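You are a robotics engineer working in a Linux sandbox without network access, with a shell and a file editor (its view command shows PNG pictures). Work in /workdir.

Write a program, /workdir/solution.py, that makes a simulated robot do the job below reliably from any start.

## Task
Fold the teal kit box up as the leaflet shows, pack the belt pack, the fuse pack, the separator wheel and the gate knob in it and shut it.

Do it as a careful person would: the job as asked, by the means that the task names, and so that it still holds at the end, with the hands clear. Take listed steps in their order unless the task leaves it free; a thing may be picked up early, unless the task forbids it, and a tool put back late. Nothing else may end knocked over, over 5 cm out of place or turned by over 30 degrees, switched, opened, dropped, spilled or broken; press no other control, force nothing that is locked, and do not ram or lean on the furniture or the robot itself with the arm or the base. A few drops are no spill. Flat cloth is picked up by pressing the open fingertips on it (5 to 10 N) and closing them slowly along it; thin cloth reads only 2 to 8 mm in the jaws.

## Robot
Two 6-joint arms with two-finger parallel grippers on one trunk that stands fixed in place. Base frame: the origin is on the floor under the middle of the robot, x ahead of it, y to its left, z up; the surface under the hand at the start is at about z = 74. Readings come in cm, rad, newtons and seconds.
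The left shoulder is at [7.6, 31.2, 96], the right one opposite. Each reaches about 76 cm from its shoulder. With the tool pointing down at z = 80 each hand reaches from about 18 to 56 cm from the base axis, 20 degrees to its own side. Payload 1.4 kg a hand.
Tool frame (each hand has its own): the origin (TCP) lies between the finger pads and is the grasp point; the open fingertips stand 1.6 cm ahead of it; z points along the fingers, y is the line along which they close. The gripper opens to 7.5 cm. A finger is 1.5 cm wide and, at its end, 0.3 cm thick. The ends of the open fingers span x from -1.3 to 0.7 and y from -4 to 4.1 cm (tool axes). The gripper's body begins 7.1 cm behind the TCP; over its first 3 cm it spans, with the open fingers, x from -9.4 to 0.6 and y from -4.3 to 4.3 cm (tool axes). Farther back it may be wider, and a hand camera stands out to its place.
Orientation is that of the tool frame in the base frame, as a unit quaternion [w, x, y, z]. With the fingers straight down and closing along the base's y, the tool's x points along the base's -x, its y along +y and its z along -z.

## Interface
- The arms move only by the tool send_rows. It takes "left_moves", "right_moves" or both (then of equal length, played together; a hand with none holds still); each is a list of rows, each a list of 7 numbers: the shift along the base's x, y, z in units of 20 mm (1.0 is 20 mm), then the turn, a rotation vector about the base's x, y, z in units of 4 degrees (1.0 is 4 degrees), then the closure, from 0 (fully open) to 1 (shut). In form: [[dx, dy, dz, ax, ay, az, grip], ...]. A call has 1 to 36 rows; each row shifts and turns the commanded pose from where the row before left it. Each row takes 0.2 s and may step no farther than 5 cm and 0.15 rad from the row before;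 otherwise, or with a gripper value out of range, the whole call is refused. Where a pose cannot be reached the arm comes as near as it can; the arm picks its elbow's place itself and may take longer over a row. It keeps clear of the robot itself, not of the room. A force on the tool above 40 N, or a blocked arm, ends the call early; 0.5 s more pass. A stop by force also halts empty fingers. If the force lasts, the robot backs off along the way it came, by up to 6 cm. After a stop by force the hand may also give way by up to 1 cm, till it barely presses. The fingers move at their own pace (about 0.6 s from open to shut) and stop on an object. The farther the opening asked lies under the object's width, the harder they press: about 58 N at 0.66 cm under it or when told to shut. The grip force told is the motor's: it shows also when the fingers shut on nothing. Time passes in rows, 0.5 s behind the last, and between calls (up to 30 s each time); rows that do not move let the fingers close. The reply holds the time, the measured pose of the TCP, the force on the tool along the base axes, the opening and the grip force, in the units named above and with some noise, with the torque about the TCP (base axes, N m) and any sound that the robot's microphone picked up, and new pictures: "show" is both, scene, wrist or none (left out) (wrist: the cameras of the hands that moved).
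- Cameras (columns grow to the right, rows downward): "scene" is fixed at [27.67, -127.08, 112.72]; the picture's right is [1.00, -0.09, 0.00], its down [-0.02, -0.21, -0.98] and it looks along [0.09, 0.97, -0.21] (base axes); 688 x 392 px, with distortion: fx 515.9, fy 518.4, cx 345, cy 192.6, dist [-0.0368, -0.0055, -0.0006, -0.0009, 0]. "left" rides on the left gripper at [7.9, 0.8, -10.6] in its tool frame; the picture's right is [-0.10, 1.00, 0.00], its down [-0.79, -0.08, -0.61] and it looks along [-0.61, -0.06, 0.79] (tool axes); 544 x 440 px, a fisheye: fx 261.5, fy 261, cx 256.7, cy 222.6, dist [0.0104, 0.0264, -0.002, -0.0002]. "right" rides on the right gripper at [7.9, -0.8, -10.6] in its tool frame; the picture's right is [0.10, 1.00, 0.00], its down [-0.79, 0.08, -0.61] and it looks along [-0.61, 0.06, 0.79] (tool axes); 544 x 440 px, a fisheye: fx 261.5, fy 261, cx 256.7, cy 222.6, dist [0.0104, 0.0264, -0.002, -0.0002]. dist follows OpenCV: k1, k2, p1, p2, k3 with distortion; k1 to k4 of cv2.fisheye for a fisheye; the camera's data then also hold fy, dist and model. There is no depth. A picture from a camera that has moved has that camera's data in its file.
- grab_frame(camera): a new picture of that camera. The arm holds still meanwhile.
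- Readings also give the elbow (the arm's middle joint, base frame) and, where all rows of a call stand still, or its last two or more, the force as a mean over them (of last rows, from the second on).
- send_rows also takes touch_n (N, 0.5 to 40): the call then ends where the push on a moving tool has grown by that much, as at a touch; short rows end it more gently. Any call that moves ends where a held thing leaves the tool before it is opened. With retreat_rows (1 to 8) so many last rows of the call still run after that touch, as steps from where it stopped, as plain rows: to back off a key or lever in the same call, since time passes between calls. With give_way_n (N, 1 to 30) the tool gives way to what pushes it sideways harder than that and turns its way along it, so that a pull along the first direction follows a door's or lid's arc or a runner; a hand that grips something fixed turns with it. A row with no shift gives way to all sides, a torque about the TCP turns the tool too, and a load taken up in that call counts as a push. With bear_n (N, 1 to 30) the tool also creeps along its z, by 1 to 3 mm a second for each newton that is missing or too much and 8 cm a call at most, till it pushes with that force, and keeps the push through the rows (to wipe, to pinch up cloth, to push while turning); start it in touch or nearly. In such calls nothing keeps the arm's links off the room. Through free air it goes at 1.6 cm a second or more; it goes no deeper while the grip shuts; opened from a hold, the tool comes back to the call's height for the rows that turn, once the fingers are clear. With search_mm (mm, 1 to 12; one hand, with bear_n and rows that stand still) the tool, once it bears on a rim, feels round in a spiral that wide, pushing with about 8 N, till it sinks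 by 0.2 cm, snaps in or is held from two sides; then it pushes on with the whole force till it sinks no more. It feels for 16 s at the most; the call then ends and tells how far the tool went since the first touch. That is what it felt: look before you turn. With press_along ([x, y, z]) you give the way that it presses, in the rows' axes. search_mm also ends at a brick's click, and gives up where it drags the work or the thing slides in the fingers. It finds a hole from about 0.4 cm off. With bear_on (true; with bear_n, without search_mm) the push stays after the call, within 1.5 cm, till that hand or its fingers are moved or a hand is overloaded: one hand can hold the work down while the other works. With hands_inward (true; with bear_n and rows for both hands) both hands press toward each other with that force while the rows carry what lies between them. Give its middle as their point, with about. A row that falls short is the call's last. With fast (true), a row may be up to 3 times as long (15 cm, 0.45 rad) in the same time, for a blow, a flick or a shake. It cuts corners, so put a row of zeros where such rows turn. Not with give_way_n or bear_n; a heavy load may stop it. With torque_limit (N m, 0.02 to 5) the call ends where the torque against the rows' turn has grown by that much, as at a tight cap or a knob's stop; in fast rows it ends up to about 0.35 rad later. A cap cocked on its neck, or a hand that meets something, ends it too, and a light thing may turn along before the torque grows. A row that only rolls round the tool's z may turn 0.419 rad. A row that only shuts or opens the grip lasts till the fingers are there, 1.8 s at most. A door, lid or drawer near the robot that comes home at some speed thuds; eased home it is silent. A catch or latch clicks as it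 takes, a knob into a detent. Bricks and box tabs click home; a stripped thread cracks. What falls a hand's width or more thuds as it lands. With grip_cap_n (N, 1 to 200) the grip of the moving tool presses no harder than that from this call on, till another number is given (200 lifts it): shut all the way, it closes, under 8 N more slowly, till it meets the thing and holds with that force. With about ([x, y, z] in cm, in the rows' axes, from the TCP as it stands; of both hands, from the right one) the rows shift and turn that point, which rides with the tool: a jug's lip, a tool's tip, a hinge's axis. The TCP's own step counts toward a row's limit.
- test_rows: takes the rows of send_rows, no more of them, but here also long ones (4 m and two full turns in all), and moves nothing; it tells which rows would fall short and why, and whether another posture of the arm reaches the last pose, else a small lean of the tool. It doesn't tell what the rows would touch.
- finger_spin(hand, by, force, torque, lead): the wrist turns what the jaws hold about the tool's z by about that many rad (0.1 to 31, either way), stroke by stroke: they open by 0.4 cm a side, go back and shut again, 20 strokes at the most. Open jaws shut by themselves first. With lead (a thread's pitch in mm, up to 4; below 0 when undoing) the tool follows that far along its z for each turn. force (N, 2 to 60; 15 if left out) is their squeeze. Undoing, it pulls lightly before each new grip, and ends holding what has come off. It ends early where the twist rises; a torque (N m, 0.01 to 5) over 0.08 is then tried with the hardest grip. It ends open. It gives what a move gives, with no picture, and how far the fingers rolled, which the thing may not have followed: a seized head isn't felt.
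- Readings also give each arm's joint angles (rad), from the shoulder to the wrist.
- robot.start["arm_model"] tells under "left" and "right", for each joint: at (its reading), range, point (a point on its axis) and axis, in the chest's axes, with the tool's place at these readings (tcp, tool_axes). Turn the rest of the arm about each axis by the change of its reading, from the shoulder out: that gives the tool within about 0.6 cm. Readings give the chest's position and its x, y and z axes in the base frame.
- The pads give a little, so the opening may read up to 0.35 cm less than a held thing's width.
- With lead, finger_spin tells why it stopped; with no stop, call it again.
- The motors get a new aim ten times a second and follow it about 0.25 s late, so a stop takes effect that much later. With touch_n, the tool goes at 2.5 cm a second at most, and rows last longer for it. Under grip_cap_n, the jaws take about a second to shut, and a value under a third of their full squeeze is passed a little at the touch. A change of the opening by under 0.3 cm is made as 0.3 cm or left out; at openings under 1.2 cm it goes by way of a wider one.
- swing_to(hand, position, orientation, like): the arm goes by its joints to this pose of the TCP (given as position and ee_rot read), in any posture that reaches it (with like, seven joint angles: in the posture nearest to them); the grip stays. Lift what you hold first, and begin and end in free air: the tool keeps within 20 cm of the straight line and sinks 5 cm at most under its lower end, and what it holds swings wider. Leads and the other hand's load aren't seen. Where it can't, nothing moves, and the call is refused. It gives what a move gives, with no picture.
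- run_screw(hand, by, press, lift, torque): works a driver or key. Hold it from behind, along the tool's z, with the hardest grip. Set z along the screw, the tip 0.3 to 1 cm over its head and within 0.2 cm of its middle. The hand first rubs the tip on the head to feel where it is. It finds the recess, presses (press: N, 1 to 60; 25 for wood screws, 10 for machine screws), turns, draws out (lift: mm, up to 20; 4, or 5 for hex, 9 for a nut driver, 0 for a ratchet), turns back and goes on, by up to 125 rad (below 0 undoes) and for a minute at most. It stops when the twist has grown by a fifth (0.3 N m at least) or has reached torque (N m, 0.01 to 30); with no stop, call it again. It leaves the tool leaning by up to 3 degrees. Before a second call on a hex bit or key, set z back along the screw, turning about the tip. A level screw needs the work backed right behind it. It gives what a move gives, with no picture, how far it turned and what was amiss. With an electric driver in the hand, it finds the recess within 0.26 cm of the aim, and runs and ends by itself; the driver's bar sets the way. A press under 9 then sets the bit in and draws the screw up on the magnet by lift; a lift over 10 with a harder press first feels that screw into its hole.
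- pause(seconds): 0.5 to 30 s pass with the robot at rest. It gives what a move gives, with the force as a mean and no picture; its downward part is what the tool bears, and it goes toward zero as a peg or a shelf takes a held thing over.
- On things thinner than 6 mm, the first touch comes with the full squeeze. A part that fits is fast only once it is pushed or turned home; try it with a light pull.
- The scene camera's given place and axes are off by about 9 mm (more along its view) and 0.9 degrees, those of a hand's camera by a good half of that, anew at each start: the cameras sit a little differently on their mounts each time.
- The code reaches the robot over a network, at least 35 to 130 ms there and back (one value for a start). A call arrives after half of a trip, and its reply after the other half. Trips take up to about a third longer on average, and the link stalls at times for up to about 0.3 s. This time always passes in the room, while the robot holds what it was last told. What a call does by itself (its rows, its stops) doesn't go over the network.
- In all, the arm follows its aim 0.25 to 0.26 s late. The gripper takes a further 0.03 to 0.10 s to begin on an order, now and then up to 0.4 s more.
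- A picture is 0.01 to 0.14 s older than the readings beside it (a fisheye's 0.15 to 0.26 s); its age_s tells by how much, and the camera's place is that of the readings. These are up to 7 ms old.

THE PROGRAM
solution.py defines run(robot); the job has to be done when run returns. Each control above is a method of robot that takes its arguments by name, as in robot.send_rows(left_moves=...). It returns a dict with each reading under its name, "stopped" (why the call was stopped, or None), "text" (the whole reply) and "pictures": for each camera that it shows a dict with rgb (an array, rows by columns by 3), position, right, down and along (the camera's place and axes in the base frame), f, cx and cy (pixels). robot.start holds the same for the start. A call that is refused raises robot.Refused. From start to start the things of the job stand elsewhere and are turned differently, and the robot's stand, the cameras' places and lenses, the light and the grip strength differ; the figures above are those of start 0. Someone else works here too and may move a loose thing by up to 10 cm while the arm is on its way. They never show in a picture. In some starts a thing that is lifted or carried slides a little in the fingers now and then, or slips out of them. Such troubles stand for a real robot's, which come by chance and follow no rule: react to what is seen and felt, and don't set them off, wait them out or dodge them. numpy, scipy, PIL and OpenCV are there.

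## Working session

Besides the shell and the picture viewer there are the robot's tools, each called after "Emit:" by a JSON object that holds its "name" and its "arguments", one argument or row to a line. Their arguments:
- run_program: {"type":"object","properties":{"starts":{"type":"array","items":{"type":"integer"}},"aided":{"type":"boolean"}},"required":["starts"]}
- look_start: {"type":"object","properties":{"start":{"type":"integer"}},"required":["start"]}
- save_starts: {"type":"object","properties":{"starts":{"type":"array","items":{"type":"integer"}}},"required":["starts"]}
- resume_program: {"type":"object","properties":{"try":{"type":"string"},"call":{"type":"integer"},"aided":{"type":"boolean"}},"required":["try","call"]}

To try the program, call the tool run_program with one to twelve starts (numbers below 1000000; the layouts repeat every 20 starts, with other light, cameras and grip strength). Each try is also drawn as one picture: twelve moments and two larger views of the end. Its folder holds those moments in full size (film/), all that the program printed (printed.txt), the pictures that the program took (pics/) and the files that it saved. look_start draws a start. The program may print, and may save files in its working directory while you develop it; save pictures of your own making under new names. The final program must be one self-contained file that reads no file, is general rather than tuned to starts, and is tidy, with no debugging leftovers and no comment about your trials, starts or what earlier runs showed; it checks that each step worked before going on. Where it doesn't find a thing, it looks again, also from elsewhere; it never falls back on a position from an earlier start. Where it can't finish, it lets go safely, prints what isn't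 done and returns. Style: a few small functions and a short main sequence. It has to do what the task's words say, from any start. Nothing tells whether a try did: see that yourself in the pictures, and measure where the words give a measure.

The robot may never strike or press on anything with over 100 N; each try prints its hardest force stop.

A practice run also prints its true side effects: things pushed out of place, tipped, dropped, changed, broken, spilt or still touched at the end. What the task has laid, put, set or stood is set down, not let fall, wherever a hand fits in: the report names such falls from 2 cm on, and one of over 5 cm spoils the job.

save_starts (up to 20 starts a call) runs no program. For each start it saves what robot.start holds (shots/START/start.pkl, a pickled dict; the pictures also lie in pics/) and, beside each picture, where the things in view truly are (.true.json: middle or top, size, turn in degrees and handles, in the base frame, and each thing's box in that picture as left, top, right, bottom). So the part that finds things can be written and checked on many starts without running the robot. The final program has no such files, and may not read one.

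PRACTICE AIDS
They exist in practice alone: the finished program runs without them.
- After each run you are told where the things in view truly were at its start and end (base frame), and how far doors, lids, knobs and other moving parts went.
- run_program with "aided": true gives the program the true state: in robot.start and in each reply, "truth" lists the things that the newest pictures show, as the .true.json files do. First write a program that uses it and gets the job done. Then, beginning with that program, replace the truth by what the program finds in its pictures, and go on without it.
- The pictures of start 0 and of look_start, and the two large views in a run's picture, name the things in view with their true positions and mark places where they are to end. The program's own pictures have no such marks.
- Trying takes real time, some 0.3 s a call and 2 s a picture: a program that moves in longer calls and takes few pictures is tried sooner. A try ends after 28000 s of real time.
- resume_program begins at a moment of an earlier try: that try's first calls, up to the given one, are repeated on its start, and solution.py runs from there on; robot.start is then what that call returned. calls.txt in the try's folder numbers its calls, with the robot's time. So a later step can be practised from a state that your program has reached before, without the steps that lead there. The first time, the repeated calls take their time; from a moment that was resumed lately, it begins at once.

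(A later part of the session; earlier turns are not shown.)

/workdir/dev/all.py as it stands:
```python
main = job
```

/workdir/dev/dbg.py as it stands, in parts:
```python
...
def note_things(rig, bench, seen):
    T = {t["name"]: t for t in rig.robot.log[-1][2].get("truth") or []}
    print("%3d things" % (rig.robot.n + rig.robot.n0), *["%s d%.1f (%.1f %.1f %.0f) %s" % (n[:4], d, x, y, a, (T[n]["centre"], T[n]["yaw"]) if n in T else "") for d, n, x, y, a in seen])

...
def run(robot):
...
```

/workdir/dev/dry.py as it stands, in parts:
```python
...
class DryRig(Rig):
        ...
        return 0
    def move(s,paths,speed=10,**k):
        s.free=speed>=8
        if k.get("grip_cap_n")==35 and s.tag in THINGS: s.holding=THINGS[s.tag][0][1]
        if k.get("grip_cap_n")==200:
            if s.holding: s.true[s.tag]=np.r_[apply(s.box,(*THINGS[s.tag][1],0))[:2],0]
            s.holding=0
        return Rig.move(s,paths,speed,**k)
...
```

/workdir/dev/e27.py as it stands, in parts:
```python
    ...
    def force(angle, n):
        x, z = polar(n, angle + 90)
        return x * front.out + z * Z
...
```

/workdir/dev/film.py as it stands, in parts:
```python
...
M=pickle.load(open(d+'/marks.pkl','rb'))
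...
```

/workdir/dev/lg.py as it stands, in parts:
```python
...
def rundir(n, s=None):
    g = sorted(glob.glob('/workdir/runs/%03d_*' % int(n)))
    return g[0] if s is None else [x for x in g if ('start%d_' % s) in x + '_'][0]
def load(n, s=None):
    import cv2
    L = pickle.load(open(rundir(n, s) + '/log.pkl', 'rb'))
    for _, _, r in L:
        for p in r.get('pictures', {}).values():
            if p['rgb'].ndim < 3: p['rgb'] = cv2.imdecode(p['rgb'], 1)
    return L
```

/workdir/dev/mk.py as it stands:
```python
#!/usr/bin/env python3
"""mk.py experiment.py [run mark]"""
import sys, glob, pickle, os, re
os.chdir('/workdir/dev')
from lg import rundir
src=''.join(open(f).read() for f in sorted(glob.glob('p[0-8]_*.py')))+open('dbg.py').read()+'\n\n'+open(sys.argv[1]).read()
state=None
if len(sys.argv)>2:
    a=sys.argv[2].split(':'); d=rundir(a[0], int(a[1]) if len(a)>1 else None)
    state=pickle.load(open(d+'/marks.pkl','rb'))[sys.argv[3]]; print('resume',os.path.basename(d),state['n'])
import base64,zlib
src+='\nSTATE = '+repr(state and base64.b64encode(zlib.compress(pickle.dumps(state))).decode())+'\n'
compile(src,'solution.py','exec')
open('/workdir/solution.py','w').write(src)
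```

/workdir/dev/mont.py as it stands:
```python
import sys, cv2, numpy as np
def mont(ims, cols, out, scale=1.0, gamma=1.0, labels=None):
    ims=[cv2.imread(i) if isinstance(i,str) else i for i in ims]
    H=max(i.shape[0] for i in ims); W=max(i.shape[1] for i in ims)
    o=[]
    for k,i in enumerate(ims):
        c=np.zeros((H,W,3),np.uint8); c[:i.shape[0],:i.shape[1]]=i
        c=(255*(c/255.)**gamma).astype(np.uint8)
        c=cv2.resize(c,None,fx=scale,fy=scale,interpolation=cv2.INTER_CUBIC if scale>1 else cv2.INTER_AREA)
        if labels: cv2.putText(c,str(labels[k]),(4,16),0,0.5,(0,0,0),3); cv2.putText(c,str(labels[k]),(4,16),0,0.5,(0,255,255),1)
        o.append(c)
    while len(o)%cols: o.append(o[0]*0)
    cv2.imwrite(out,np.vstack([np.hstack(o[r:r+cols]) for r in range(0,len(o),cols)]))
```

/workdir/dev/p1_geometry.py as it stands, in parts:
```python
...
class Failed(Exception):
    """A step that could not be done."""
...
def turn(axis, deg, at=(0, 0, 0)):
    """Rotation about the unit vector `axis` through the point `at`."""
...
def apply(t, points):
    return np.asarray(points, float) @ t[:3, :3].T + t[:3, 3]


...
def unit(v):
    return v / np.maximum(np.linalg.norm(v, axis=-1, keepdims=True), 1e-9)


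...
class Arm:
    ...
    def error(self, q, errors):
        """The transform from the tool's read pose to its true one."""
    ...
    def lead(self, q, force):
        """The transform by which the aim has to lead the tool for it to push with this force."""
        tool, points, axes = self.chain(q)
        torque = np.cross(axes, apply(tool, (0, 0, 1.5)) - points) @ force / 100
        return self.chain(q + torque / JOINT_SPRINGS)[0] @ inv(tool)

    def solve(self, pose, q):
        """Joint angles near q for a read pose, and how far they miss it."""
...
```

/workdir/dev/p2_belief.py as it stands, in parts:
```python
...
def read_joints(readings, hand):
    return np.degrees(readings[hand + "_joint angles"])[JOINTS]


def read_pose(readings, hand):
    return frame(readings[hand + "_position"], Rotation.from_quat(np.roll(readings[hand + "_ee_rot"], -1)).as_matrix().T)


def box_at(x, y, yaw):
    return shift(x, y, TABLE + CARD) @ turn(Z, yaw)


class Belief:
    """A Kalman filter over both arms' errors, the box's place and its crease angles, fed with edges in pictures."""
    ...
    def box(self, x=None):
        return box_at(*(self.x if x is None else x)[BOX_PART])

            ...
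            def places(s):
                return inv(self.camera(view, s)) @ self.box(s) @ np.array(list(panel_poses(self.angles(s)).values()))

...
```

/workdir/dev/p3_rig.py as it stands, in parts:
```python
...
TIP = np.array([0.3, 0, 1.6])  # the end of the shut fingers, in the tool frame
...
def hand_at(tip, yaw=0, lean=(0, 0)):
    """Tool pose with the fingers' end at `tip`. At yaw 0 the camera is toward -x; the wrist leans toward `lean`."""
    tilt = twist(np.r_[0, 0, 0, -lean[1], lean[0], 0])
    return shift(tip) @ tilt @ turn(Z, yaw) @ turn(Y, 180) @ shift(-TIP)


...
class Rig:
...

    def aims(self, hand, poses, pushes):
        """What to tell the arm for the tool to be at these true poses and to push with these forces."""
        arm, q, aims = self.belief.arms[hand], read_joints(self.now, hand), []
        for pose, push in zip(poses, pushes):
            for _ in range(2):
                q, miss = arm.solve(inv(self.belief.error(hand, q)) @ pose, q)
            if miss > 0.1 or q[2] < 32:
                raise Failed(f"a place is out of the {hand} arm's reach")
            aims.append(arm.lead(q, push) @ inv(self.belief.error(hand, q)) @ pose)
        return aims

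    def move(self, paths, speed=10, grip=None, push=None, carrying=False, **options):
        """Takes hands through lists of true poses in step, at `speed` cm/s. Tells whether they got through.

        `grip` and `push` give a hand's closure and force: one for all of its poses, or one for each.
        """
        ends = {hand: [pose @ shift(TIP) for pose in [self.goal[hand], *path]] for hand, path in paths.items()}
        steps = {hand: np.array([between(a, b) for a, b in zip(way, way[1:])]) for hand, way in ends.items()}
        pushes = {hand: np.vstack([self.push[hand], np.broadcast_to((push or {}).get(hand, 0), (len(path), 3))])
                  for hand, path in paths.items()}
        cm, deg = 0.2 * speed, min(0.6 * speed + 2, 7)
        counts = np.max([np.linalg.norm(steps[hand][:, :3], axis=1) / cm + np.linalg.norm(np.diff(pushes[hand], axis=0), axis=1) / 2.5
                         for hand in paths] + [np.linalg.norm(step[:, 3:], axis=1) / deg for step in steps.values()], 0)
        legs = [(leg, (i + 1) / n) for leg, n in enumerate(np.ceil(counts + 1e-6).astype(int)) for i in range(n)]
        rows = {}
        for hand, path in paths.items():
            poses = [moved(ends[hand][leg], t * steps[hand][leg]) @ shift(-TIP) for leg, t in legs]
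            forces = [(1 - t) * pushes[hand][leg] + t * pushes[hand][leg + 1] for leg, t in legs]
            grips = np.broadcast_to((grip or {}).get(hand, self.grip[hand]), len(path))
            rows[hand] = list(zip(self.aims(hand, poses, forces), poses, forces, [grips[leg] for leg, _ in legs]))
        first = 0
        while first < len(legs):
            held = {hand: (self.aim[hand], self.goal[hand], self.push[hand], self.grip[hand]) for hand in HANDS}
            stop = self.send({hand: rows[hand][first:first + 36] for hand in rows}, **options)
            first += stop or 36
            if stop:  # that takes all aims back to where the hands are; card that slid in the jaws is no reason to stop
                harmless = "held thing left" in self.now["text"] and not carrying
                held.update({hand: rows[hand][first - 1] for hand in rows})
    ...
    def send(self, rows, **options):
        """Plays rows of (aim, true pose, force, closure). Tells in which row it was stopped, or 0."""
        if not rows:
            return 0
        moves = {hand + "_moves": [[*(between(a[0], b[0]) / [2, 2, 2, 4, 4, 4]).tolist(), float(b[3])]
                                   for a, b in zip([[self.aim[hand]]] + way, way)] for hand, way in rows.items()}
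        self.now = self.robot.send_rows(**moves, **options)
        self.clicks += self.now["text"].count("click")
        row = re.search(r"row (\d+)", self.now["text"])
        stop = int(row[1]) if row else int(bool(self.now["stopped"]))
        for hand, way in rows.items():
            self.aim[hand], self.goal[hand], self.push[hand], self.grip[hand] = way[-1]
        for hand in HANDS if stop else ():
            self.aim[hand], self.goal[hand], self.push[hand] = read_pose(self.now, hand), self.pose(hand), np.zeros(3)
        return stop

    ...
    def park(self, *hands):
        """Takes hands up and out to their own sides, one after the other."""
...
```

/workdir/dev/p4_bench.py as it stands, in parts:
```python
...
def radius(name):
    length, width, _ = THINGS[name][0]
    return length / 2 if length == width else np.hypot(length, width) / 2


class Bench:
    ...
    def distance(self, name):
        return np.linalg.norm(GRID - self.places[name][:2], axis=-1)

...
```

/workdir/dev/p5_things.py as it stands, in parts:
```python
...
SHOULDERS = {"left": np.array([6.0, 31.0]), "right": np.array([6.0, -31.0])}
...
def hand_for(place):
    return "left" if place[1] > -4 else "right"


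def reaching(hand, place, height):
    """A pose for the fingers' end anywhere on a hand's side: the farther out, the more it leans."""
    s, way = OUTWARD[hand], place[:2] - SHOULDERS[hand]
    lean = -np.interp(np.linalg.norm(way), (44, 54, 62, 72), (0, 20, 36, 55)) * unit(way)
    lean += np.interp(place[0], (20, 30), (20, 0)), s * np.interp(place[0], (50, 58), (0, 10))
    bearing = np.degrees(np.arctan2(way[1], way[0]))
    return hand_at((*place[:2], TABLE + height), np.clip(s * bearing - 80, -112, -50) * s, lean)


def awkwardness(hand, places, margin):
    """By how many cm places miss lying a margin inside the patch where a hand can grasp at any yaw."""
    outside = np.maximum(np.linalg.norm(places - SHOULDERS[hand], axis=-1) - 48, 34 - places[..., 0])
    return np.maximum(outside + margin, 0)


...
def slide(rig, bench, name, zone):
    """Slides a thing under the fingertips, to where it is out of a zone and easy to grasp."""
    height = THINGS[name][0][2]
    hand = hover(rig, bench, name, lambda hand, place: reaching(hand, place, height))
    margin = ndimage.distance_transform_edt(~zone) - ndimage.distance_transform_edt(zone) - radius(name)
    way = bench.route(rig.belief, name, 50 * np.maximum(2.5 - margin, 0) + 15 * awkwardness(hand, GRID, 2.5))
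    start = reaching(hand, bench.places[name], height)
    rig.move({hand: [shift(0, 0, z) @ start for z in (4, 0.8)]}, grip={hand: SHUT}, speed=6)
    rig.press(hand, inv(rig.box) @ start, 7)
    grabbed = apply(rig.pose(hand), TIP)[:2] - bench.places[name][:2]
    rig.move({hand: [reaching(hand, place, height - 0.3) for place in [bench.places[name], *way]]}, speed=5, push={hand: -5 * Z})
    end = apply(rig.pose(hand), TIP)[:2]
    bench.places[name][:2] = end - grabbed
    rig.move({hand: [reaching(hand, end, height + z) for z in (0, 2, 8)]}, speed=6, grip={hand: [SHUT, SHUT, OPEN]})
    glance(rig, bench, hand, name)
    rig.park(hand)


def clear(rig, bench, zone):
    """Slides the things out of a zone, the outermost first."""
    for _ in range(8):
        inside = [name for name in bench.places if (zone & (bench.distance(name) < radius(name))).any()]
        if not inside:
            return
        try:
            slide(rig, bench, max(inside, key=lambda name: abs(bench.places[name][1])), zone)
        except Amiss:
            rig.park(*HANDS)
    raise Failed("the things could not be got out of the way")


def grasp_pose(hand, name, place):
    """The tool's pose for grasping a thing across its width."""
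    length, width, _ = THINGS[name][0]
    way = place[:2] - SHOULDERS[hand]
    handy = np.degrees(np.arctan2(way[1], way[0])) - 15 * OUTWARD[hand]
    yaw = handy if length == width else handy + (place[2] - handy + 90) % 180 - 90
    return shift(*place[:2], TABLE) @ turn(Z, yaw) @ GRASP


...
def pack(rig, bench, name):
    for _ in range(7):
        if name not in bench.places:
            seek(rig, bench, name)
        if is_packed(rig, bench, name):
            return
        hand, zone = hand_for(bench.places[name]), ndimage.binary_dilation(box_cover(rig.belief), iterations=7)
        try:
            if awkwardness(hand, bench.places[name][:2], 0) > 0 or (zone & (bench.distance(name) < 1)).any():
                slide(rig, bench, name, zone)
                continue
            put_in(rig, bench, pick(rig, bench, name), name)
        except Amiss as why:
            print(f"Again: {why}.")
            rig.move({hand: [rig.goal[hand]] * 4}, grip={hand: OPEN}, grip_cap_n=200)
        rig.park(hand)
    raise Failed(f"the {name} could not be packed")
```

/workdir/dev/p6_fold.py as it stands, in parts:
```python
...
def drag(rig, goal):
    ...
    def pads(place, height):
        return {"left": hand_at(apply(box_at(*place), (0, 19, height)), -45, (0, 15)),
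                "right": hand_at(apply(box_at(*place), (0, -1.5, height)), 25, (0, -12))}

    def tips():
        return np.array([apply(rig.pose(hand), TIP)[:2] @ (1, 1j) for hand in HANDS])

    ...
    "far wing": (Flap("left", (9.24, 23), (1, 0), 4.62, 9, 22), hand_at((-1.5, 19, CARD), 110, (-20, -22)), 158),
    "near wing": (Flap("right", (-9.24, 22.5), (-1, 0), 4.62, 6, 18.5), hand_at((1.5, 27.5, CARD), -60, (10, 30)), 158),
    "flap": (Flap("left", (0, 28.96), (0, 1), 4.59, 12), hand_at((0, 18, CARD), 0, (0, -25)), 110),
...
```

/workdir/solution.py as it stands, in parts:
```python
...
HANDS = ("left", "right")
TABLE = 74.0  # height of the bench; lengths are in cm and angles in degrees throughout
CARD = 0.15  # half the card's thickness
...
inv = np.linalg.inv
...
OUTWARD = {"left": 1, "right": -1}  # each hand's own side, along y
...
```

```bash
cd /workdir/dev; python3 - <<'E'
s=open('p5_things.py').read()
old=s[s.index("def clear("):s.index("def grasp_pose")]
new='''def misplaced(bench, name, zone):
    """Whether a thing lies in a zone, or where it is hard to grasp."""
    place = bench.places[name][:2]
    return awkwardness(hand_for(place), place, 0) > 0 or (zone & (bench.distance(name) < radius(name))).any()


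def clear(rig, bench, zone):
    """Slides the things out of a zone and within easy reach, the outermost first."""
    for _ in range(10):
        names = [name for name in bench.places if misplaced(bench, name, zone)]
        if not names:
            return
        try:
            slide(rig, bench, max(names, key=lambda name: abs(bench.places[name][1])), zone)
        except Amiss as why:
            print(f"Again: {why}.")
            rig.park(*HANDS)
    raise Failed("the things could not be got out of the way")


'''
s=s.replace(old,new)
s=s.replace('''iterations=7)
        try:
            if awkwardness(hand, bench.places[name][:2], 0) > 0 or (zone & (bench.distance(name) < 1)).any():''','''iterations=5)
        try:
            if misplaced(bench, name, zone):''')
open('p5_things.py','w').write(s)
s=open('p6_fold.py').read()
old=s[s.index('        return {"left": hand_at(apply(box_at(*place), (0, 19'):s.index("    def tips():")]
new='''        return {hand: reaching(hand, apply(box_at(*place), (0, v, 0)), CARD + height) for hand, v in zip(HANDS, (19, -1.5))}

'''
s=s.replace(old,new)
open('p6_fold.py','w').write(s)
E
(./dry.py 0 1 2 3 4 5 6 7 8 9 -things > /tmp/d1.txt 2>&1 &  ./dry.py 10 11 12 13 14 15 16 17 18 19 -things > /tmp/d2.txt 2>&1; wait); cat /tmp/d1.txt /tmp/d2.txt | grep -v calls | tr '\n' ' ' | sed 's/ *slid / /g; s/start \([0-9]\)/\ns\1/g; s/ pack to\| wheel to\| knob to//g' | cut -c1-900
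```

```text
s0 separator [ 51. -37.] belt [51. 37.]   start bring_box:77>drag:42 rows 11 {'apart': (-4.4, 10, 'aim', 82, 82)}   start bring_box:77>drag:46 rows 4 {'apart': (-4.4, 0, 'aim', 82, 82)}   start bring_box:77>drag:48>press:138 rows 3 {'apart': (-4.3, 0, 'aim', 82, 82)}   start bring_box:77>drag:48>press:138 rows 3 {'apart': (-4.6, 2, 'aim', 82, 82)}   start bring_box:77>drag:52 rows 18 {'apart': (-4.4, 0, 'aim', 82, 82)}   start bring_box:77>drag:59 rows 8 {'apart': (-3.7, 0, 'pose', 82, 82)}   start bring_box:77>drag:64>park:153 rows 14 {'apart': (-3.7, 0, 'aim', 82, 82)} 
s1 belt [51. 37.] gate [ 45. -37.] separator [ 49. -44.]   start bring_box:77>drag:42 rows 11 {'apart': (-3.4, 10, 'aim', 82, 82)}   start bring_box:77>drag:46 rows 4 {'apart': (-3.4, 0, 'aim', 82, 82)}   start bring_box:77>drag:48>press:138 rows 3 {'apart': (-3.4, 0, 'aim', 82, 82)}   start bring_box:77>drag:52 rows 15 {'apart': (-3.7, 12, 'pose', 82, 82)} 
s2 fuse [37. 52.] separator [ 38. -37.] gate [ 51. -37.]   start bring_box:77>drag:42 rows 10 {'apart': (-2.4, 9, 'aim', 82, 82)}   start bring_box:77>drag:46 rows 4 {'apart': (-2.4, 0, 'aim', 82, 82)}   start bring_box:77>drag:48>press:138 rows 3 {'apart': (-2.4, 0, 'aim', 82, 82)} 
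s3 belt [47. 37.] separator [ 38. -37.]   start bring_box:77>drag:42 rows 11 {'apart': (-1.6, 10, 'aim', 82, 81)}   start bring_box:77>drag:46 rows 4 {'apart': (-1.6, 0, 'aim', 82, 81)}   start bring_box:77>drag:48>press:138 rows 3 {'apart': (-1.6, 0, 'aim', 82, 81)} 
s4 gate [ 37. -47.] separator [ 51. -37.] fuse [37. 36.] belt [51. 37.] 
s5 separator [ 49. -45.] belt [51. 37.] fuse [39. 36.]   start bring_box:77>drag:42 rows 10 {'apart': (1.4, 9, 'aim', 84, 92)}   start bring_box:77>drag:46 rows 4 {'apart': (1.5, 0, 'aim', 84, 92)}   start bring_box:77>drag:48>press:138 rows 3 {'apart': (1.1, 2, 'aim', 82, 14)}   start bring_box:77>drag:48>press:138 rows 1 {'apart': (1.0, 0, 'aim', 82, 14)} 
s6 gate [ 51. -38.] fuse [37. 36.]   start bring_box:77>drag:42 rows 10 {'apart': (-1.0, 9, 'aim', 82, 82)}   start bring_box:77>drag:46 rows 4 {'apart': (-1.0, 0, 'aim', 82, 82)}   start bring_box:77>drag:48>press:138 rows 1 {'apart': (-1.0, 0, 'aim', 82, 82)} 
s7 belt [50. 40.] separator [ 37. -37.] fuse [39. 37.]   start bring_box:77>drag:42 rows 10 {'apart': (-2.7, 9, 'aim', 82, 82)}   start bring_box:77>drag:46 rows 4 {'apart': (-2.7, 0, 'aim', 82, 82)}   start bring_box:77>drag:48>press:138 rows 3 {'apart': (-2.7, 0, 'aim', 82, 82)} 
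s8 belt [51. 37.] separator [ 51. -37.] fuse [37. 36.] gate [ 37. -37.]   start bring_box:77>drag:42 rows 10 {'apart': (-0.2, 9, 'aim', 80, 82)}   start bring_box:77>drag:46 rows 4 {'apart': (-0.2, 0, 'aim', 80, 82)}   start bring_box:77>drag:48>press:138 rows 3 {'apart': (-0.2, 0, 'aim', 80, 82)} 
s9 fuse [37. 36.] 
s10 gate [ 47. -37.] belt [46. 52.]   start bring_box:77>drag:42 rows 12 {'apart': (0.2, 11, 'aim', 82, 82)}   start bring_box:77>drag:46 rows 4 {'apart': (0.2, 0, 'aim', 82, 82)}   start bring_box:77>drag:48>press:138 rows 3 {'apart': (0.3, 0, 'aim', 82, 82)}   start bring_box:77>drag:48>press:138 rows 1 {'apart': (0.5, 0, 'pose', 82, 82)}   start bring_box:77>drag:52 rows 18 {'apart': (-3.7, 17, 'pose', 82, 82)}   start bring_box:77>drag:59 rows 8 {'apart': (-3.7, 0, 'pose', 82, 82)}   start bring_box:77>drag:64>park:153 rows 14 {'apart': (-3.7, 0, 'aim', 82, 82)} 
s11 gate [ 37. -47.] belt [51. 37.] fuse [39. 36.]   start bring_box:77>drag:42 rows 10 {'apart': (-1.6, 9, 'aim', 82, 80)}   start bring_box:77>drag:46 rows 4 {'apart': (-1.6, 0, 'aim', 82, 80)}   start bring_box:77>drag:48>press:138 rows 3 {'apart': (-1.5, 0, 'aim', 82, 80)} 
s12 belt [51. 37.] fuse [39. 36.] gate [ 46. -37.] 
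s13 belt [51. 37.] fuse [37. 36.] separator [ 47. -49.]   start bring_box:77>drag:42 rows 10 {'apart': (-0.4, 9, 'aim', 82, 82)}   start bring_box:77>drag:46 rows 4 {'apart': (-0.4, 0, 'aim', 82, 82)}   start bring_box:77>drag:48>press:138 rows 3 {'apart': (-0.5, 0, 'aim', 82, 82)} 
s14 belt [51. 37.] fuse [39. 36.]   start bring_box:77>drag:42 rows 12 {'apart': (-2.3, 11, 'aim', 82, 82)}   start bring_box:77>drag:46 rows 4 {'apart': (-2.2, 0, 'aim', 82, 82)}   start bring_box:77>drag:48>press:138 rows 3 {'apart': (-2.3, 0, 'aim', 82, 82)} 
s15 belt [51. 37.] fuse [48. 48.]   start bring_box:77>drag:42 rows 10 {'apart': (-2.8, 9, 'aim', 82, 82)}   start bring_box:77>drag:46 rows 4 {'apart': (-2.8, 0, 'aim', 82, 82)}   start bring_box:77>drag:48>press:138 rows 3 {'apart': (-2.7, 0, 'aim', 82, 82)} 
s16 gate [ 50. -42.] fuse [51. 36.] 
s17 belt [43. 37.] fuse [49. 46.] 
s18 fuse [37. 44.] gate [ 37. -37.] 
s19 fuse [40. 36.] belt [50. 42.] gate [ 37. -37.] separator [ 51. -37.] 
```

```bash
cd /workdir/dev; python3 - <<'E'
s=open('p5_things.py').read()
old=s[s.index("def reaching("):s.index("def awkwardness")]
new='''def easy_lean(hand, place):
    """How a hand leans to reach far out, and to keep off the robot's own body close in."""
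    way = place[:2] - SHOULDERS[hand]
    return (np.interp(place[0], (20, 30), (20, 0)), 0) - np.interp(np.linalg.norm(way), (42, 54, 62, 72), (0, 20, 36, 55)) * unit(way)


def reaching(hand, place, height):
    """A pose for the fingers' end anywhere on a hand's side of the bench."""
    s, (x, y) = OUTWARD[hand], place[:2] - SHOULDERS[hand]
    lean = easy_lean(hand, place) + (0, s * np.interp(place[0], (50, 58), (0, 10)))
    return hand_at((*place[:2], TABLE + height), np.clip(s * np.degrees(np.arctan2(y, x)) - 80, -112, -50) * s, lean)


'''
s=s.replace(old,new)
open('p5_things.py','w').write(s)
s=open('p6_fold.py').read()
old=s[s.index('        return {hand: reaching(hand, apply(box_at'):s.index("    def tips():")]
new='''        left, right = apply(box_at(*place), [(0, 19, height), (0, -1.5, height)])
        return {"left": hand_at(left, -45, easy_lean("left", left) + (0, 15)),
                "right": hand_at(right, 25, easy_lean("right", right) + (0, -12))}

'''
s=s.replace(old,new)
open('p6_fold.py','w').write(s)
E
cat > dall.sh <<'E'
(./dry.py 0 1 2 3 4 5 6 7 8 9 "$@" > /tmp/d1.txt 2>&1 &  ./dry.py 10 11 12 13 14 15 16 17 18 19 "$@" > /tmp/d2.txt 2>&1; wait); cat /tmp/d1.txt /tmp/d2.txt | grep -v "calls\|slid " | tr '\n' ' ' | sed 's/start \([0-9]\)/\ns\1/g' | cut -c1-500
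E
chmod +x dall.sh; ./dall.sh -things;  ./dry.py 9 -dx=1 -dy=2 -da=3 | grep -v "'card'"; ./dry.py 12 -dx=-1 -dy=-2 -da=-3| grep -v "'card'"
```

```text
s0 
s1 
s2 
s3 
s4 
s5 
s6 
s7 
s8 
s9 
s10 
s11 
s12 
s13 
s14 
s15 
s16 
s17 
s18 
s19 
start 9
   slid fuse pack to [37. 36.]
  calls 401
start 12
   slid belt pack to [51. 37.]
   slid fuse pack to [39. 36.]
   slid gate knob to [ 46. -37.]
  near back ear fold_ear:182 rows 35 {'elbow': (37, 32, 'left')}
  FAILED near wing ['fold:270', 'g:68', 'fold_flap:158', 'hold:14', 'enter:8', 'go:113', 'move:55', 'move:80', 'aims:58'] a place is out of the left arm's reach
  calls 261
```

```bash
cd /workdir/dev; sed -i 's/hand_at((1.5, 27.5, CARD), -60, (10, 30))/hand_at((1.5, 27.5, CARD), -60, (4, 32))/' p6_fold.py; (./dry.py 12 -dx=-1 -dy=-2 -da=-3| grep -v "'card'\|slid" > /tmp/d1.txt & ./dry.py 12 -dx=1 -dy=-2 -da=-3| grep -v "'card'\|slid" > /tmp/d2.txt; wait); cat /tmp/d[12].txt;  (./dry.py 12 -dx=1 -dy=2 -da=3| grep -v "'card'\|slid" > /tmp/d1.txt & ./dry.py 4 -dx=-1 -dy=2 -da=-3| grep -v "'card'\|slid" > /tmp/d2.txt; wait); cat /tmp/d[12].txt; (./dry.py 12 -dx=1 -dy=-2 -da=3| grep -v "'card'\|slid" > /tmp/d1.txt & ./dry.py 4 -dx=-1 -dy=-2 -da=3| grep -v "'card'\|slid" > /tmp/d2.txt; wait); cat /tmp/d[12].txt
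```

```text
start 12
  near back ear fold_ear:182 rows 35 {'elbow': (37, 32, 'left')}
  near wing fold_flap:156>enter:8 rows 15 {'apart': (1.4, 14, 'aim', 89, 82)}
  near wing fold_flap:160>lift:105 rows 4 {'apart': (1.6, 0, 'aim', 90, 82)}
  near wing fold_flap:160>lift:109 rows 15 {'apart': (2.1, 14, 'aim', 91, 82)}
  near wing fold_flap:160>lift:114 rows 6 {'apart': (1.0, 5, 'aim', 91, 82)}
  near wing fold_flap:160>lift:118 rows 8 {'apart': (1.2, 0, 'aim', 91, 82)}
  near wing fold_flap:161>bend:124 rows 11 {'apart': (1.5, 8, 'aim', 91, 82)}
  near wing fold_flap:161>bend:128 rows 1 {'apart': (1.8, 0, 'aim', 91, 82)}
  near wing fold_flap:161>bend:135 rows 6 {'apart': (2.0, 0, 'aim', 91, 82)}
  near wing fold_flap:161>bend:138 rows 13 {'apart': (1.5, 12, 'aim', 90, 82)}
  near wing fold_flap:162>park:153 rows 16 {'apart': (1.4, 0, 'aim', 89, 82)}
  calls 415
start 12
  FAILED near back ear ['fold:270', 'g:68', 'fold_ear:182', 'go:113', 'move:55', 'move:80', 'aims:58'] a place is out of the left arm's reach
  calls 98
start 12
  FAILED near side ['fold:270', 'g:68', 'fold_flap:158', 'hold:14', 'enter:8', 'go:113', 'move:55', 'move:80', 'aims:58'] a place is out of the right arm's reach
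  calls 63
start 4
  near back ear fold_ear:182 rows 35 {'plate': (1.6, 8, 'aim', 'left')}
  near wing fold_flap:156>enter:8 rows 17 {'apart': (1.9, 16, 'aim', 89, 82)}
  near wing fold_flap:160>lift:114 rows 6 {'apart': (1.9, 5, 'aim', 91, 82)}
  near wing fold_flap:160>lift:118 rows 8 {'apart': (2.2, 0, 'aim', 91, 82)}
  near wing fold_flap:162>park:153 rows 18 {'apart': (1.8, 0, 'aim', 89, 82)}
  calls 422
start 12
  FAILED near side ['fold:270', 'g:68', 'fold_flap:158', 'hold:14', 'enter:8', 'go:113', 'move:55', 'move:80', 'aims:58'] a place is out of the right arm's reach
  calls 63
start 4
  near side fold_flap:160>lift:106>press:138 rows 2 {'plate': (1.6, 1, 'aim', 'left')}
  near back ear fold_ear:182 rows 35 {'plate': (0.8, 10, 'aim', 'left')}
  far back ear fold_ear:182 rows 35 {'lim': (4, 30, 'left', 5)}
  far back ear fold_ear:184 rows 16 {'lim': (4, 0, 'left', 5)}
  near wing fold_flap:160>lift:114 rows 6 {'apart': (1.8, 5, 'aim', 12, 42)}
  near wing fold_flap:160>lift:118 rows 8 {'apart': (2.4, 0, 'aim', 15, 42)}
  calls 422
```

```bash
cd /workdir/dev; python3 - <<'E'
s=open('p3_rig.py').read()
old=s[s.index("    def aims("):s.index("    def move(")]
new='''    def aims(self, hand, poses, pushes):
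        """What to tell the arm for the tool to be at these true poses and to push with these forces.

        At the end of its reach the wrist leans toward the shoulder by as much as it has to.
        """
        arm, q, aims = self.belief.arms[hand], read_joints(self.now, hand), []
        for pose, push in zip(poses, pushes):
            tip, last = apply(pose, TIP), q
            for lean in range(16):
                leaning, q = turn(unit(np.cross(tip - arm.points[0], Z)), lean, tip) @ pose, last
                for _ in range(2):
                    q, miss = arm.solve(inv(self.belief.error(hand, q)) @ leaning, q)
                if miss < 0.1 and q[2] > 35:
                    break
            else:
                raise Failed(f"a place is out of the {hand} arm's reach")
            aims.append(arm.lead(q, push) @ inv(self.belief.error(hand, q)) @ leaning)
        return aims

'''
s=s.replace(old,new)
open('p3_rig.py','w').write(s)
E
sed -i 's/hand_at((1.5, 27.5, CARD), -60, (4, 32))/hand_at((1.5, 27.5, CARD), -60, (9, 32))/' p6_fold.py
(./dry.py 12 -dx=1 -dy=2 -da=3| grep -v "'card'\|slid" > /tmp/d1.txt & ./dry.py 12 -dx=1 -dy=-2 -da=-3| grep -v "'card'\|slid" > /tmp/d2.txt; wait); cat /tmp/d[12].txt | cut -c1-150 | awk 'NR<24'; ./mk.py all.py
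```

```text
start 12
  near side fold_flap:158>hold:14>enter:8 rows 10 {'lim': (0, 6, 'right', 3), 'elbow': (17, 6, 'right')}
  near side fold_flap:158>hold:15 rows 4 {'lim': (1, 0, 'right', 3), 'elbow': (26, 0, 'right')}
  near side fold_flap:158>hold:16>press:146 rows 6 {'elbow': (37, 0, 'right')}
  near side fold_flap:162>park:161 rows 18 {'lim': (0, 8, 'right', 3), 'elbow': (17, 8, 'right')}
  near wing fold_flap:156>enter:8 rows 16 {'apart': (1.8, 15, 'aim', 89, 82)}
  near wing fold_flap:160>lift:105 rows 4 {'apart': (2.1, 0, 'aim', 89, 82)}
  near wing fold_flap:160>lift:114 rows 6 {'apart': (1.6, 5, 'aim', 90, 82)}
  near wing fold_flap:160>lift:118 rows 8 {'apart': (1.7, 0, 'aim', 90, 82)}
  near wing fold_flap:161>bend:124 rows 11 {'apart': (2.2, 8, 'aim', 90, 82)}
  near wing fold_flap:161>bend:128 rows 1 {'apart': (2.4, 0, 'aim', 90, 82)}
  near wing fold_flap:161>bend:138 rows 13 {'apart': (2.1, 12, 'aim', 89, 82)}
  near wing fold_flap:162>park:161 rows 17 {'apart': (1.7, 0, 'aim', 89, 82)}
  calls 415
start 12
  near back ear fold_ear:182 rows 35 {'lim': (0, 32, 'left', 1), 'elbow': (2, 32, 'left')}
  near back ear fold_ear:184 rows 16 {'lim': (0, 0, 'left', 1), 'low': (-9.7, 4, 'left'), 'elbow': (2, 0, 'left')}
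  FAILED near back ear ['fold:270', 'g:68', 'fold_ear:185', 'park:161', 'move:55', 'move:88', 'aims:66'] a place is out of the left arm's reach
  calls 100
```

```bash
cd /workdir/dev; python3 - <<'E'
s=open('p3_rig.py').read()
s=s.replace('''    def aims(self, hand, poses, pushes):
        """What to tell the arm for the tool to be at these true poses and to push with these forces.

        At the end of its reach the wrist leans toward the shoulder by as much as it has to.
        """
        arm, q, aims = self.belief.arms[hand], read_joints(self.now, hand), []
        for pose, push in zip(poses, pushes):''','''    def rows(self, hand, poses, pushes, grips):
        """Rows of (aim, true pose, force, closure): the aim is what the arm is told for that pose and force.

        At the end of its reach the wrist leans toward the shoulder by as much as it has to.
        """
        arm, q, rows = self.belief.arms[hand], read_joints(self.now, hand), []
        for pose, push, grip in zip(poses, pushes, grips):''')
s=s.replace('''            aims.append(arm.lead(q, push) @ inv(self.belief.error(hand, q)) @ leaning)
        return aims''','''            rows.append((arm.lead(q, push) @ inv(self.belief.error(hand, q)) @ leaning, leaning, push, grip))
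        return rows''')
s=s.replace("rows[hand] = list(zip(self.aims(hand, poses, forces), poses, forces, [grips[leg] for leg, _ in legs]))","rows[hand] = self.rows(hand, poses, forces, [grips[leg] for leg, _ in legs])")
s=s.replace('''"""Plays rows of (aim, true pose, force, closure). Tells in which row it was stopped, or 0."""''','''"""Plays rows. Tells in which row it was stopped, or 0."""''')
open('p3_rig.py','w').write(s)
E
(./dry.py 12 -dx=1 -dy=2 -da=3| grep -v "'card'\|slid\|near wing" > /tmp/d1.txt & ./dry.py 12 -dx=1 -dy=-2 -da=-3| grep -v "'card'\|slid\|near wing" > /tmp/d2.txt; wait); cat /tmp/d[12].txt | cut -c1-150 | awk 'NR<14'; ./mk.py all.py
```

```text
start 12
  near side fold_flap:158>hold:14>enter:8 rows 10 {'lim': (3, 6, 'right', 3)}
  near side fold_flap:158>hold:15 rows 4 {'elbow': (37, 3, 'right')}
  near side fold_flap:158>hold:16>press:146 rows 6 {'elbow': (37, 0, 'right')}
  near side fold_flap:162>park:161 rows 18 {'elbow': (35, 2, 'right')}
  calls 415
start 12
  near back ear fold_ear:182 rows 35 {'elbow': (36, 28, 'left')}
  near back ear fold_ear:184 rows 16 {'elbow': (37, 0, 'left')}
  raise_back raise_back:57>lift_lid:32 rows 29 {'lim': (3, 28, 'left', 3)}
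  calls 415
```

Emit:
{"name": "run_program", "arguments": {
  "starts": [7],
  "aided": true
}}

```text
start 7: the program ran to its end; ended at 179 s after 132 calls; force stops 0; side effects: none; picture: runs/054_start7/film.png
truly, at the start (base frame, cm): teal kit box middle [33.8, -2.8, 74.1], turned 13.0 degrees; belt pack middle [61.7, 39.8, 74.9], turned -46.0 degrees; teal kit box inside top [33.7, -2.6, 74.3], turned 13.0 degrees; fuse pack middle [41.7, 32.3, 74.8], turned -117.0 degrees; separator wheel middle [29.7, -37.4, 74.9], turned 55.0 degrees; gate knob middle [45.6, -39.8, 75.0], turned 88.0 degrees; teal kit box back wall middle [31.3, 7.9, 74.1], turned to -0.0 degrees (shut 90.0, open 0.0); teal kit box lid middle [29.0, 18.0, 74.1], turned to 0.0 degrees (shut 90.0, open 0.0); teal kit box front wall middle [36.2, -13.4, 74.1], turned to -0.0 degrees (shut 90.0, open 0.0); teal kit box wall top middle [36.9, -16.4, 74.1], turned to -0.0 degrees (shut 90.0, open 0.0); teal kit box left front ear middle [24.1, -16.0, 74.1], turned to -0.0 degrees (shut 90.0, open 0.0); teal kit box right lid wing middle [39.9, 20.9, 74.1], turned to 0.0 degrees (shut 90.0, open 0.0); teal kit box inner wall middle [37.6, -19.4, 74.1], turned to -0.0 degrees (shut 90.0, open 0.0); teal kit box right back ear middle [43.4, 10.5, 74.1], turned to 0.0 degrees (shut 90.0, open 0.0); teal kit box left lid wing middle [17.9, 15.8, 74.1], turned to 0.0 degrees (shut 90.0, open 0.0); teal kit box left side middle [21.7, -5.6, 74.1], turned to 0.0 degrees (shut 90.0, open 0.0)
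truly, at the end (base frame, cm): teal kit box middle [33.8, -2.8, 74.1], turned 13.0 degrees; belt pack middle [52.8, 40.2, 74.9], turned -44.0 degrees; teal kit box inside top [33.7, -2.6, 74.3], turned 13.0 degrees; fuse pack middle [41.7, 32.3, 74.8], turned -117.0 degrees; separator wheel middle [33.4, -37.5, 74.9], turned 56.0 degrees; gate knob middle [45.6, -39.8, 75.0], turned 88.0 degrees; teal kit box lid flap middle [26.7, 27.7, 74.1], turned to 0.0 degrees (shut 90.0, open 0.0); teal kit box right lid wing middle [39.9, 20.9, 74.1], turned to 0.0 degrees (shut 90.0, open 0.0); teal kit box inner wall middle [37.6, -19.4, 74.1], turned to -0.0 degrees (shut 90.0, open 0.0); teal kit box lid middle [29.0, 18.0, 74.1], turned to 0.0 degrees (shut 90.0, open 0.0); teal kit box wall top middle [36.9, -16.4, 74.1], turned to -0.0 degrees (shut 90.0, open 0.0); teal kit box front wall middle [36.2, -13.4, 74.1], turned to -0.0 degrees (shut 90.0, open 0.0); teal kit box left front ear middle [24.1, -16.0, 74.1], turned to -0.0 degrees (shut 90.0, open 0.0); teal kit box right back ear middle [43.4, 10.5, 74.1], turned to 0.0 degrees (shut 90.0, open 0.0); teal kit box back wall middle [31.3, 7.9, 74.1], turned to -0.0 degrees (shut 90.0, open 0.0); teal kit box left lid wing middle [17.9, 15.8, 74.1], turned to 0.0 degrees (shut 90.0, open 0.0)
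truly, parts that move: teal kit box back wall turns from 90 (shut) to 0 (open) degrees: -0 at the start, -0 to -0 on the way, -0 at the end; teal kit box lid turns from 90 (shut) to 0 (open) degrees: 0 at the start, 0 to 0 on the way, 0 at the end; teal kit box front wall turns from 90 (shut) to 0 (open) degrees: -0 at the start, -0 to -0 on the way, -0 at the end; teal kit box wall top turns from 90 (shut) to 0 (open) degrees: -0 at the start, -0 to -0 on the way, -0 at the end; teal kit box left front ear turns from 90 (shut) to 0 (open) degrees: -0 at the start, -0 to -0 on the way, -0 at the end; teal kit box right lid wing turns from 90 (shut) to 0 (open) degrees: 0 at the start, 0 to 0 on the way, 0 at the end; teal kit box inner wall turns from 90 (shut) to 0 (open) degrees: -0 at the start, -0 to -0 on the way, -0 at the end; teal kit box right back ear turns from 90 (shut) to 0 (open) degrees: 0 at the start, 0 to 0 on the way, 0 at the end
165 217/211 265/274
MARK survey 32
 35 things belt d0.6 (61.6 39.9 135) ([61.7, 39.8, 74.9], -46.0)
 41 things fuse d0.8 (41.4 32.1 63) ([41.7, 32.3, 74.8], -117.0) belt d0.4 (52.8 40.2 135) ([52.8, 40.2, 74.9], -44.0)
 45 things gate d0.9 (46.0 -39.9 180) ([45.6, -39.8, 75.0], 88.0) sepa d0.4 (30.1 -37.2 90) ([29.7, -37.4, 74.9], 55.0)
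 51 things gate d0.7 (45.9 -39.8 0) ([45.6, -39.8, 75.0], 88.0) sepa d0.4 (33.6 -37.2 90) ([33.2, -37.5, 74.9], 55.0)
 55 things gate d0.7 (46.1 -39.8 180) ([45.6, -39.8, 75.0], 88.0) sepa d0.4 (33.6 -37.2 90) ([33.2, -37.5, 74.9], 55.0)
 61 things gate d0.7 (45.9 -39.6 0) ([45.6, -39.8, 75.0], 88.0) sepa d0.4 (33.6 -37.2 90) ([33.3, -37.5, 74.9], 55.0)
 65 things gate d0.7 (46.0 -39.8 180) ([45.6, -39.8, 75.0], 88.0) sepa d0.4 (33.6 -37.2 90) ([33.3, -37.5, 74.9], 55.0)
 71 things gate d0.7 (46.0 -39.8 180) ([45.6, -39.8, 75.0], 88.0) sepa d0.4 (33.6 -37.2 90) ([33.3, -37.5, 74.9], 55.0)
 75 things gate d0.7 (46.0 -39.8 180) ([45.6, -39.8, 75.0], 88.0) sepa d0.4 (33.6 -37.2 90) ([33.3, -37.5, 74.9], 55.0)
 81 things gate d0.7 (46.0 -39.6 180) ([45.6, -39.8, 75.0], 88.0) sepa d0.4 (33.6 -37.2 45) ([33.3, -37.5, 74.9], 55.0)
 85 things gate d0.7 (45.9 -39.6 180) ([45.6, -39.8, 75.0], 88.0) sepa d0.4 (33.6 -37.2 90) ([33.3, -37.5, 74.9], 55.0)
 91 things gate d0.7 (45.9 -39.8 0) ([45.6, -39.8, 75.0], 88.0) sepa d0.4 (33.6 -37.2 90) ([33.3, -37.5, 74.9], 56.0)
 95 things gate d0.7 (46.1 -39.8 180) ([45.6, -39.8, 75.0], 88.0) sepa d0.4 (33.6 -37.2 90) ([33.3, -37.5, 74.9], 56.0)
101 things gate d0.7 (45.9 -39.6 0) ([45.6, -39.8, 75.0], 88.0) sepa d0.4 (33.6 -37.2 90) ([33.3, -37.5, 74.9], 56.0)
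105 things gate d0.7 (46.0 -39.9 180) ([45.6, -39.8, 75.0], 88.0) sepa d0.4 (33.6 -37.4 45) ([33.3, -37.5, 74.9], 56.0)
111 things gate d0.7 (46.0 -39.7 117) ([45.6, -39.8, 75.0], 88.0) sepa d0.4 (33.6 -37.2 90) ([33.3, -37.5, 74.9], 56.0)
115 things gate d0.7 (46.0 -39.6 180) ([45.6, -39.8, 75.0], 88.0) sepa d0.4 (33.8 -37.2 90) ([33.3, -37.5, 74.9], 56.0)
121 things gate d0.7 (46.0 -39.7 117) ([45.6, -39.8, 75.0], 88.0) sepa d0.4 (33.6 -37.2 90) ([33.4, -37.5, 74.9], 56.0)
125 things gate d0.7 (45.9 -39.9 180) ([45.6, -39.8, 75.0], 88.0) sepa d0.4 (33.8 -37.5 90) ([33.4, -37.5, 74.9], 56.0)
131 things gate d0.7 (46.0 -39.6 180) ([45.6, -39.8, 75.0], 88.0) sepa d0.4 (33.6 -37.2 90) ([33.4, -37.5, 74.9], 56.0)
FAILED ['run:1465', 'job:1361', 'fold:1222', 'bring_box:1031', 'clear:873'] Failed('the things could not be got out of the way')
```

```bash
cd /workdir/dev; cat lg.py film.py; cat > tr.py <<'E'
#!/usr/bin/env python3
"""tr.py run[:start] first last [hand]: readings of calls (tip by the belief at the last mark before)"""
import sys
exec(compile(open("/workdir/dev/lib.py").read(),"lib","exec"))
a=sys.argv[1].split(':'); s=int(a[1]) if len(a)>1 else None
L=load(a[0],s) if s is not None else load(a[0]); M=pickle.load(open(rundir(a[0],s)+'/marks.pkl','rb'))
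n0=int(os.environ.get('N0',0)); f,l=int(sys.argv[2]),int(sys.argv[3])
m=max([m for m in M.values() if m['n']<=f] or M.values(),key=lambda m:m['n']); B=Belief(m['model']); B.x=m['x']
for i in range(f,l+1):
    name,kw,r=L[i-n0]
    if 'left_position' not in r: print(i,name,kw); continue
    hs=[h for h in HANDS if h+'_moves' in kw] or sys.argv[4:5]
    o=f"{i} {name[:5]} t{r['time_s']:.0f}"
    for h in hs:
        P=B.error(h,read_joints(r,h))@read_pose(r,h); p=apply(P,TIP)
        if os.environ.get('BOX'): p=apply(inv(B.box()),p)
        o+=f" {h[0]} n{len(kw.get(h+'_moves',[]))} {p.round(1)} F{np.round(r[h+'_force']).astype(int)} w{r[h+'_grip_width']}"
    print(o,r['stopped'] or '')
E
chmod +x tr.py; ./tr.py 54 33 62
```

```text
import pickle, glob, sys
def rundir(n, s=None):
    g = sorted(glob.glob('/workdir/runs/%03d_*' % int(n)))
    return g[0] if s is None else [x for x in g if ('start%d_' % s) in x + '_'][0]
def load(n, s=None):
    import cv2
    L = pickle.load(open(rundir(n, s) + '/log.pkl', 'rb'))
    for _, _, r in L:
        for p in r.get('pictures', {}).values():
            if p['rgb'].ndim < 3: p['rgb'] = cv2.imdecode(p['rgb'], 1)
    return L
from lib import *
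import sys
# film.py run first last [cams]
n,a,b=map(int,sys.argv[1:4]); cams=sys.argv[4].split(',') if len(sys.argv)>4 else ['left','right','scene']
L=load(n, int(os.environ['S']) if 'S' in os.environ else None)
d=rundir(n, int(os.environ['S']) if 'S' in os.environ else None)
M=pickle.load(open(d+'/marks.pkl','rb'))
n0=int(os.environ.get('N0',0))
ims=[];lab=[]
for i,(nm,k,r) in enumerate(L):
    for c,p in r.get('pictures',{}).items():
        if i==0 or not a<=i+n0<=b or c not in cams: continue
        im=p['rgb'][...,::-1]
        if c=='scene': im=cv2.resize(im[120:330,230:490],None,fx=2.09,fy=2.09,interpolation=cv2.INTER_CUBIC)
        ims.append(im); lab.append(f"{i+n0} {c}")
k=len(ims); cols=3 if k<=6 else 4
mont(ims[:12],cols,'/tmp/a.png',1.0 if k<=6 else 0.75,0.8,lab); print(lab)
33 send_ t41 l n10 [61.3 39.7 83.8] F[-6 -2  0] w7.49 
34 pause t42 
35 grab_frame {'camera': 'left'}
36 send_ t44 l n7 [61.3 39.9 76.8] F[ 0 -1  2] w0.0 
37 send_ t46 l n3 [61.  39.9 75.8] F[-9 -1 10] w0.0 
38 send_ t49 l n15 [52.6 40.1 75.8] F[2 0 5] w0.0 
39 send_ t52 l n13 [52.7 40.1 83.4] F[ 0  0 -2] w7.49 
40 pause t54 
41 grab_frame {'camera': 'left'}
42 send_ t56 l n9 [35.9 30.3 84.9] F[ 4  1 -1] w7.49 
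43 send_ t58 r n4 [ 29.  -36.8  83.8] F[ 3  0 -1] w7.49 
44 pause t59 
45 grab_frame {'camera': 'right'}
46 send_ t61 r n7 [ 29.9 -37.1  76.8] F[ 0 -1  2] w0.0 
47 send_ t62 r n3 [ 29.9 -37.1  75.9] F[ 2  1 14] w0.0 
48 send_ t64 r n9 [ 33.7 -36.9  75.9] F[-8 -1 11] w0.0 
49 send_ t68 r n13 [ 33.8 -37.   83.6] F[ 0  1 -2] w7.49 
50 pause t69 
51 grab_frame {'camera': 'right'}
52 send_ t71 r n6 [ 36.1 -30.2  85.1] F[-1 -1  0] w7.49 
53 send_ t72 r n3 [ 33.1 -36.8  83.7] F[ 5 -1 -1] w7.49 
54 pause t73 
55 grab_frame {'camera': 'right'}
56 send_ t75 r n7 [ 33.3 -37.   76.8] F[0 0 2] w0.0 
57 send_ t77 r n3 [ 33.3 -37.1  75.9] F[ 1  1 14] w0.0 
58 send_ t78 r n5 [ 33.6 -36.9  75.9] F[-10   0  14] w0.0 
59 send_ t81 r n13 [ 33.8 -37.   83.6] F[ 1 -1 -3] w7.49 
60 pause t82 
61 grab_frame {'camera': 'right'}
62 send_ t84 r n6 [ 36.2 -30.5  85. ] F[-5 -1  1] w7.49 
```

```bash
cd /workdir/dev; python3 - <<'E'
s=open('p5_things.py').read()
old=s[s.index("    grabbed = apply("):s.index("    rig.move({hand: [reaching(hand, end, height + z)")]
new='''    end, lead = apply(rig.pose(hand), TIP)[:2], np.zeros(2)
    grabbed = end - bench.places[name][:2]
    for place in way + way[-1:] * 3:
        if np.linalg.norm(place - end) > 0.8:
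            rig.move({hand: [reaching(hand, place + lead, height - 0.3)]}, speed=5, push={hand: -3 * Z})
            end = apply(rig.pose(hand), TIP)[:2]
            lead = np.clip(lead + 0.7 * (place - end), -5, 5)
    bench.places[name][:2] = end - grabbed
'''
s=s.replace(old,new)
open('p5_things.py','w').write(s)
s=open('dbg.py').read()
s=s.replace('''"%s d%.1f (%.1f %.1f %.0f) %s" % (n[:4], d, x, y, a, (T[n]["centre"], T[n]["yaw"]) if n in T else "")''','''"%s d%.1f (%.1f %.1f %.0f) %s" % (n[:4], d, x, y, a, (np.array([x, y]) - T[n]["centre"][:2]).round(1) if n in T else "")''')
open('dbg.py','w').write(s)
E
./mk.py all.py 54 survey
```

```text
resume 054_start7 32
```

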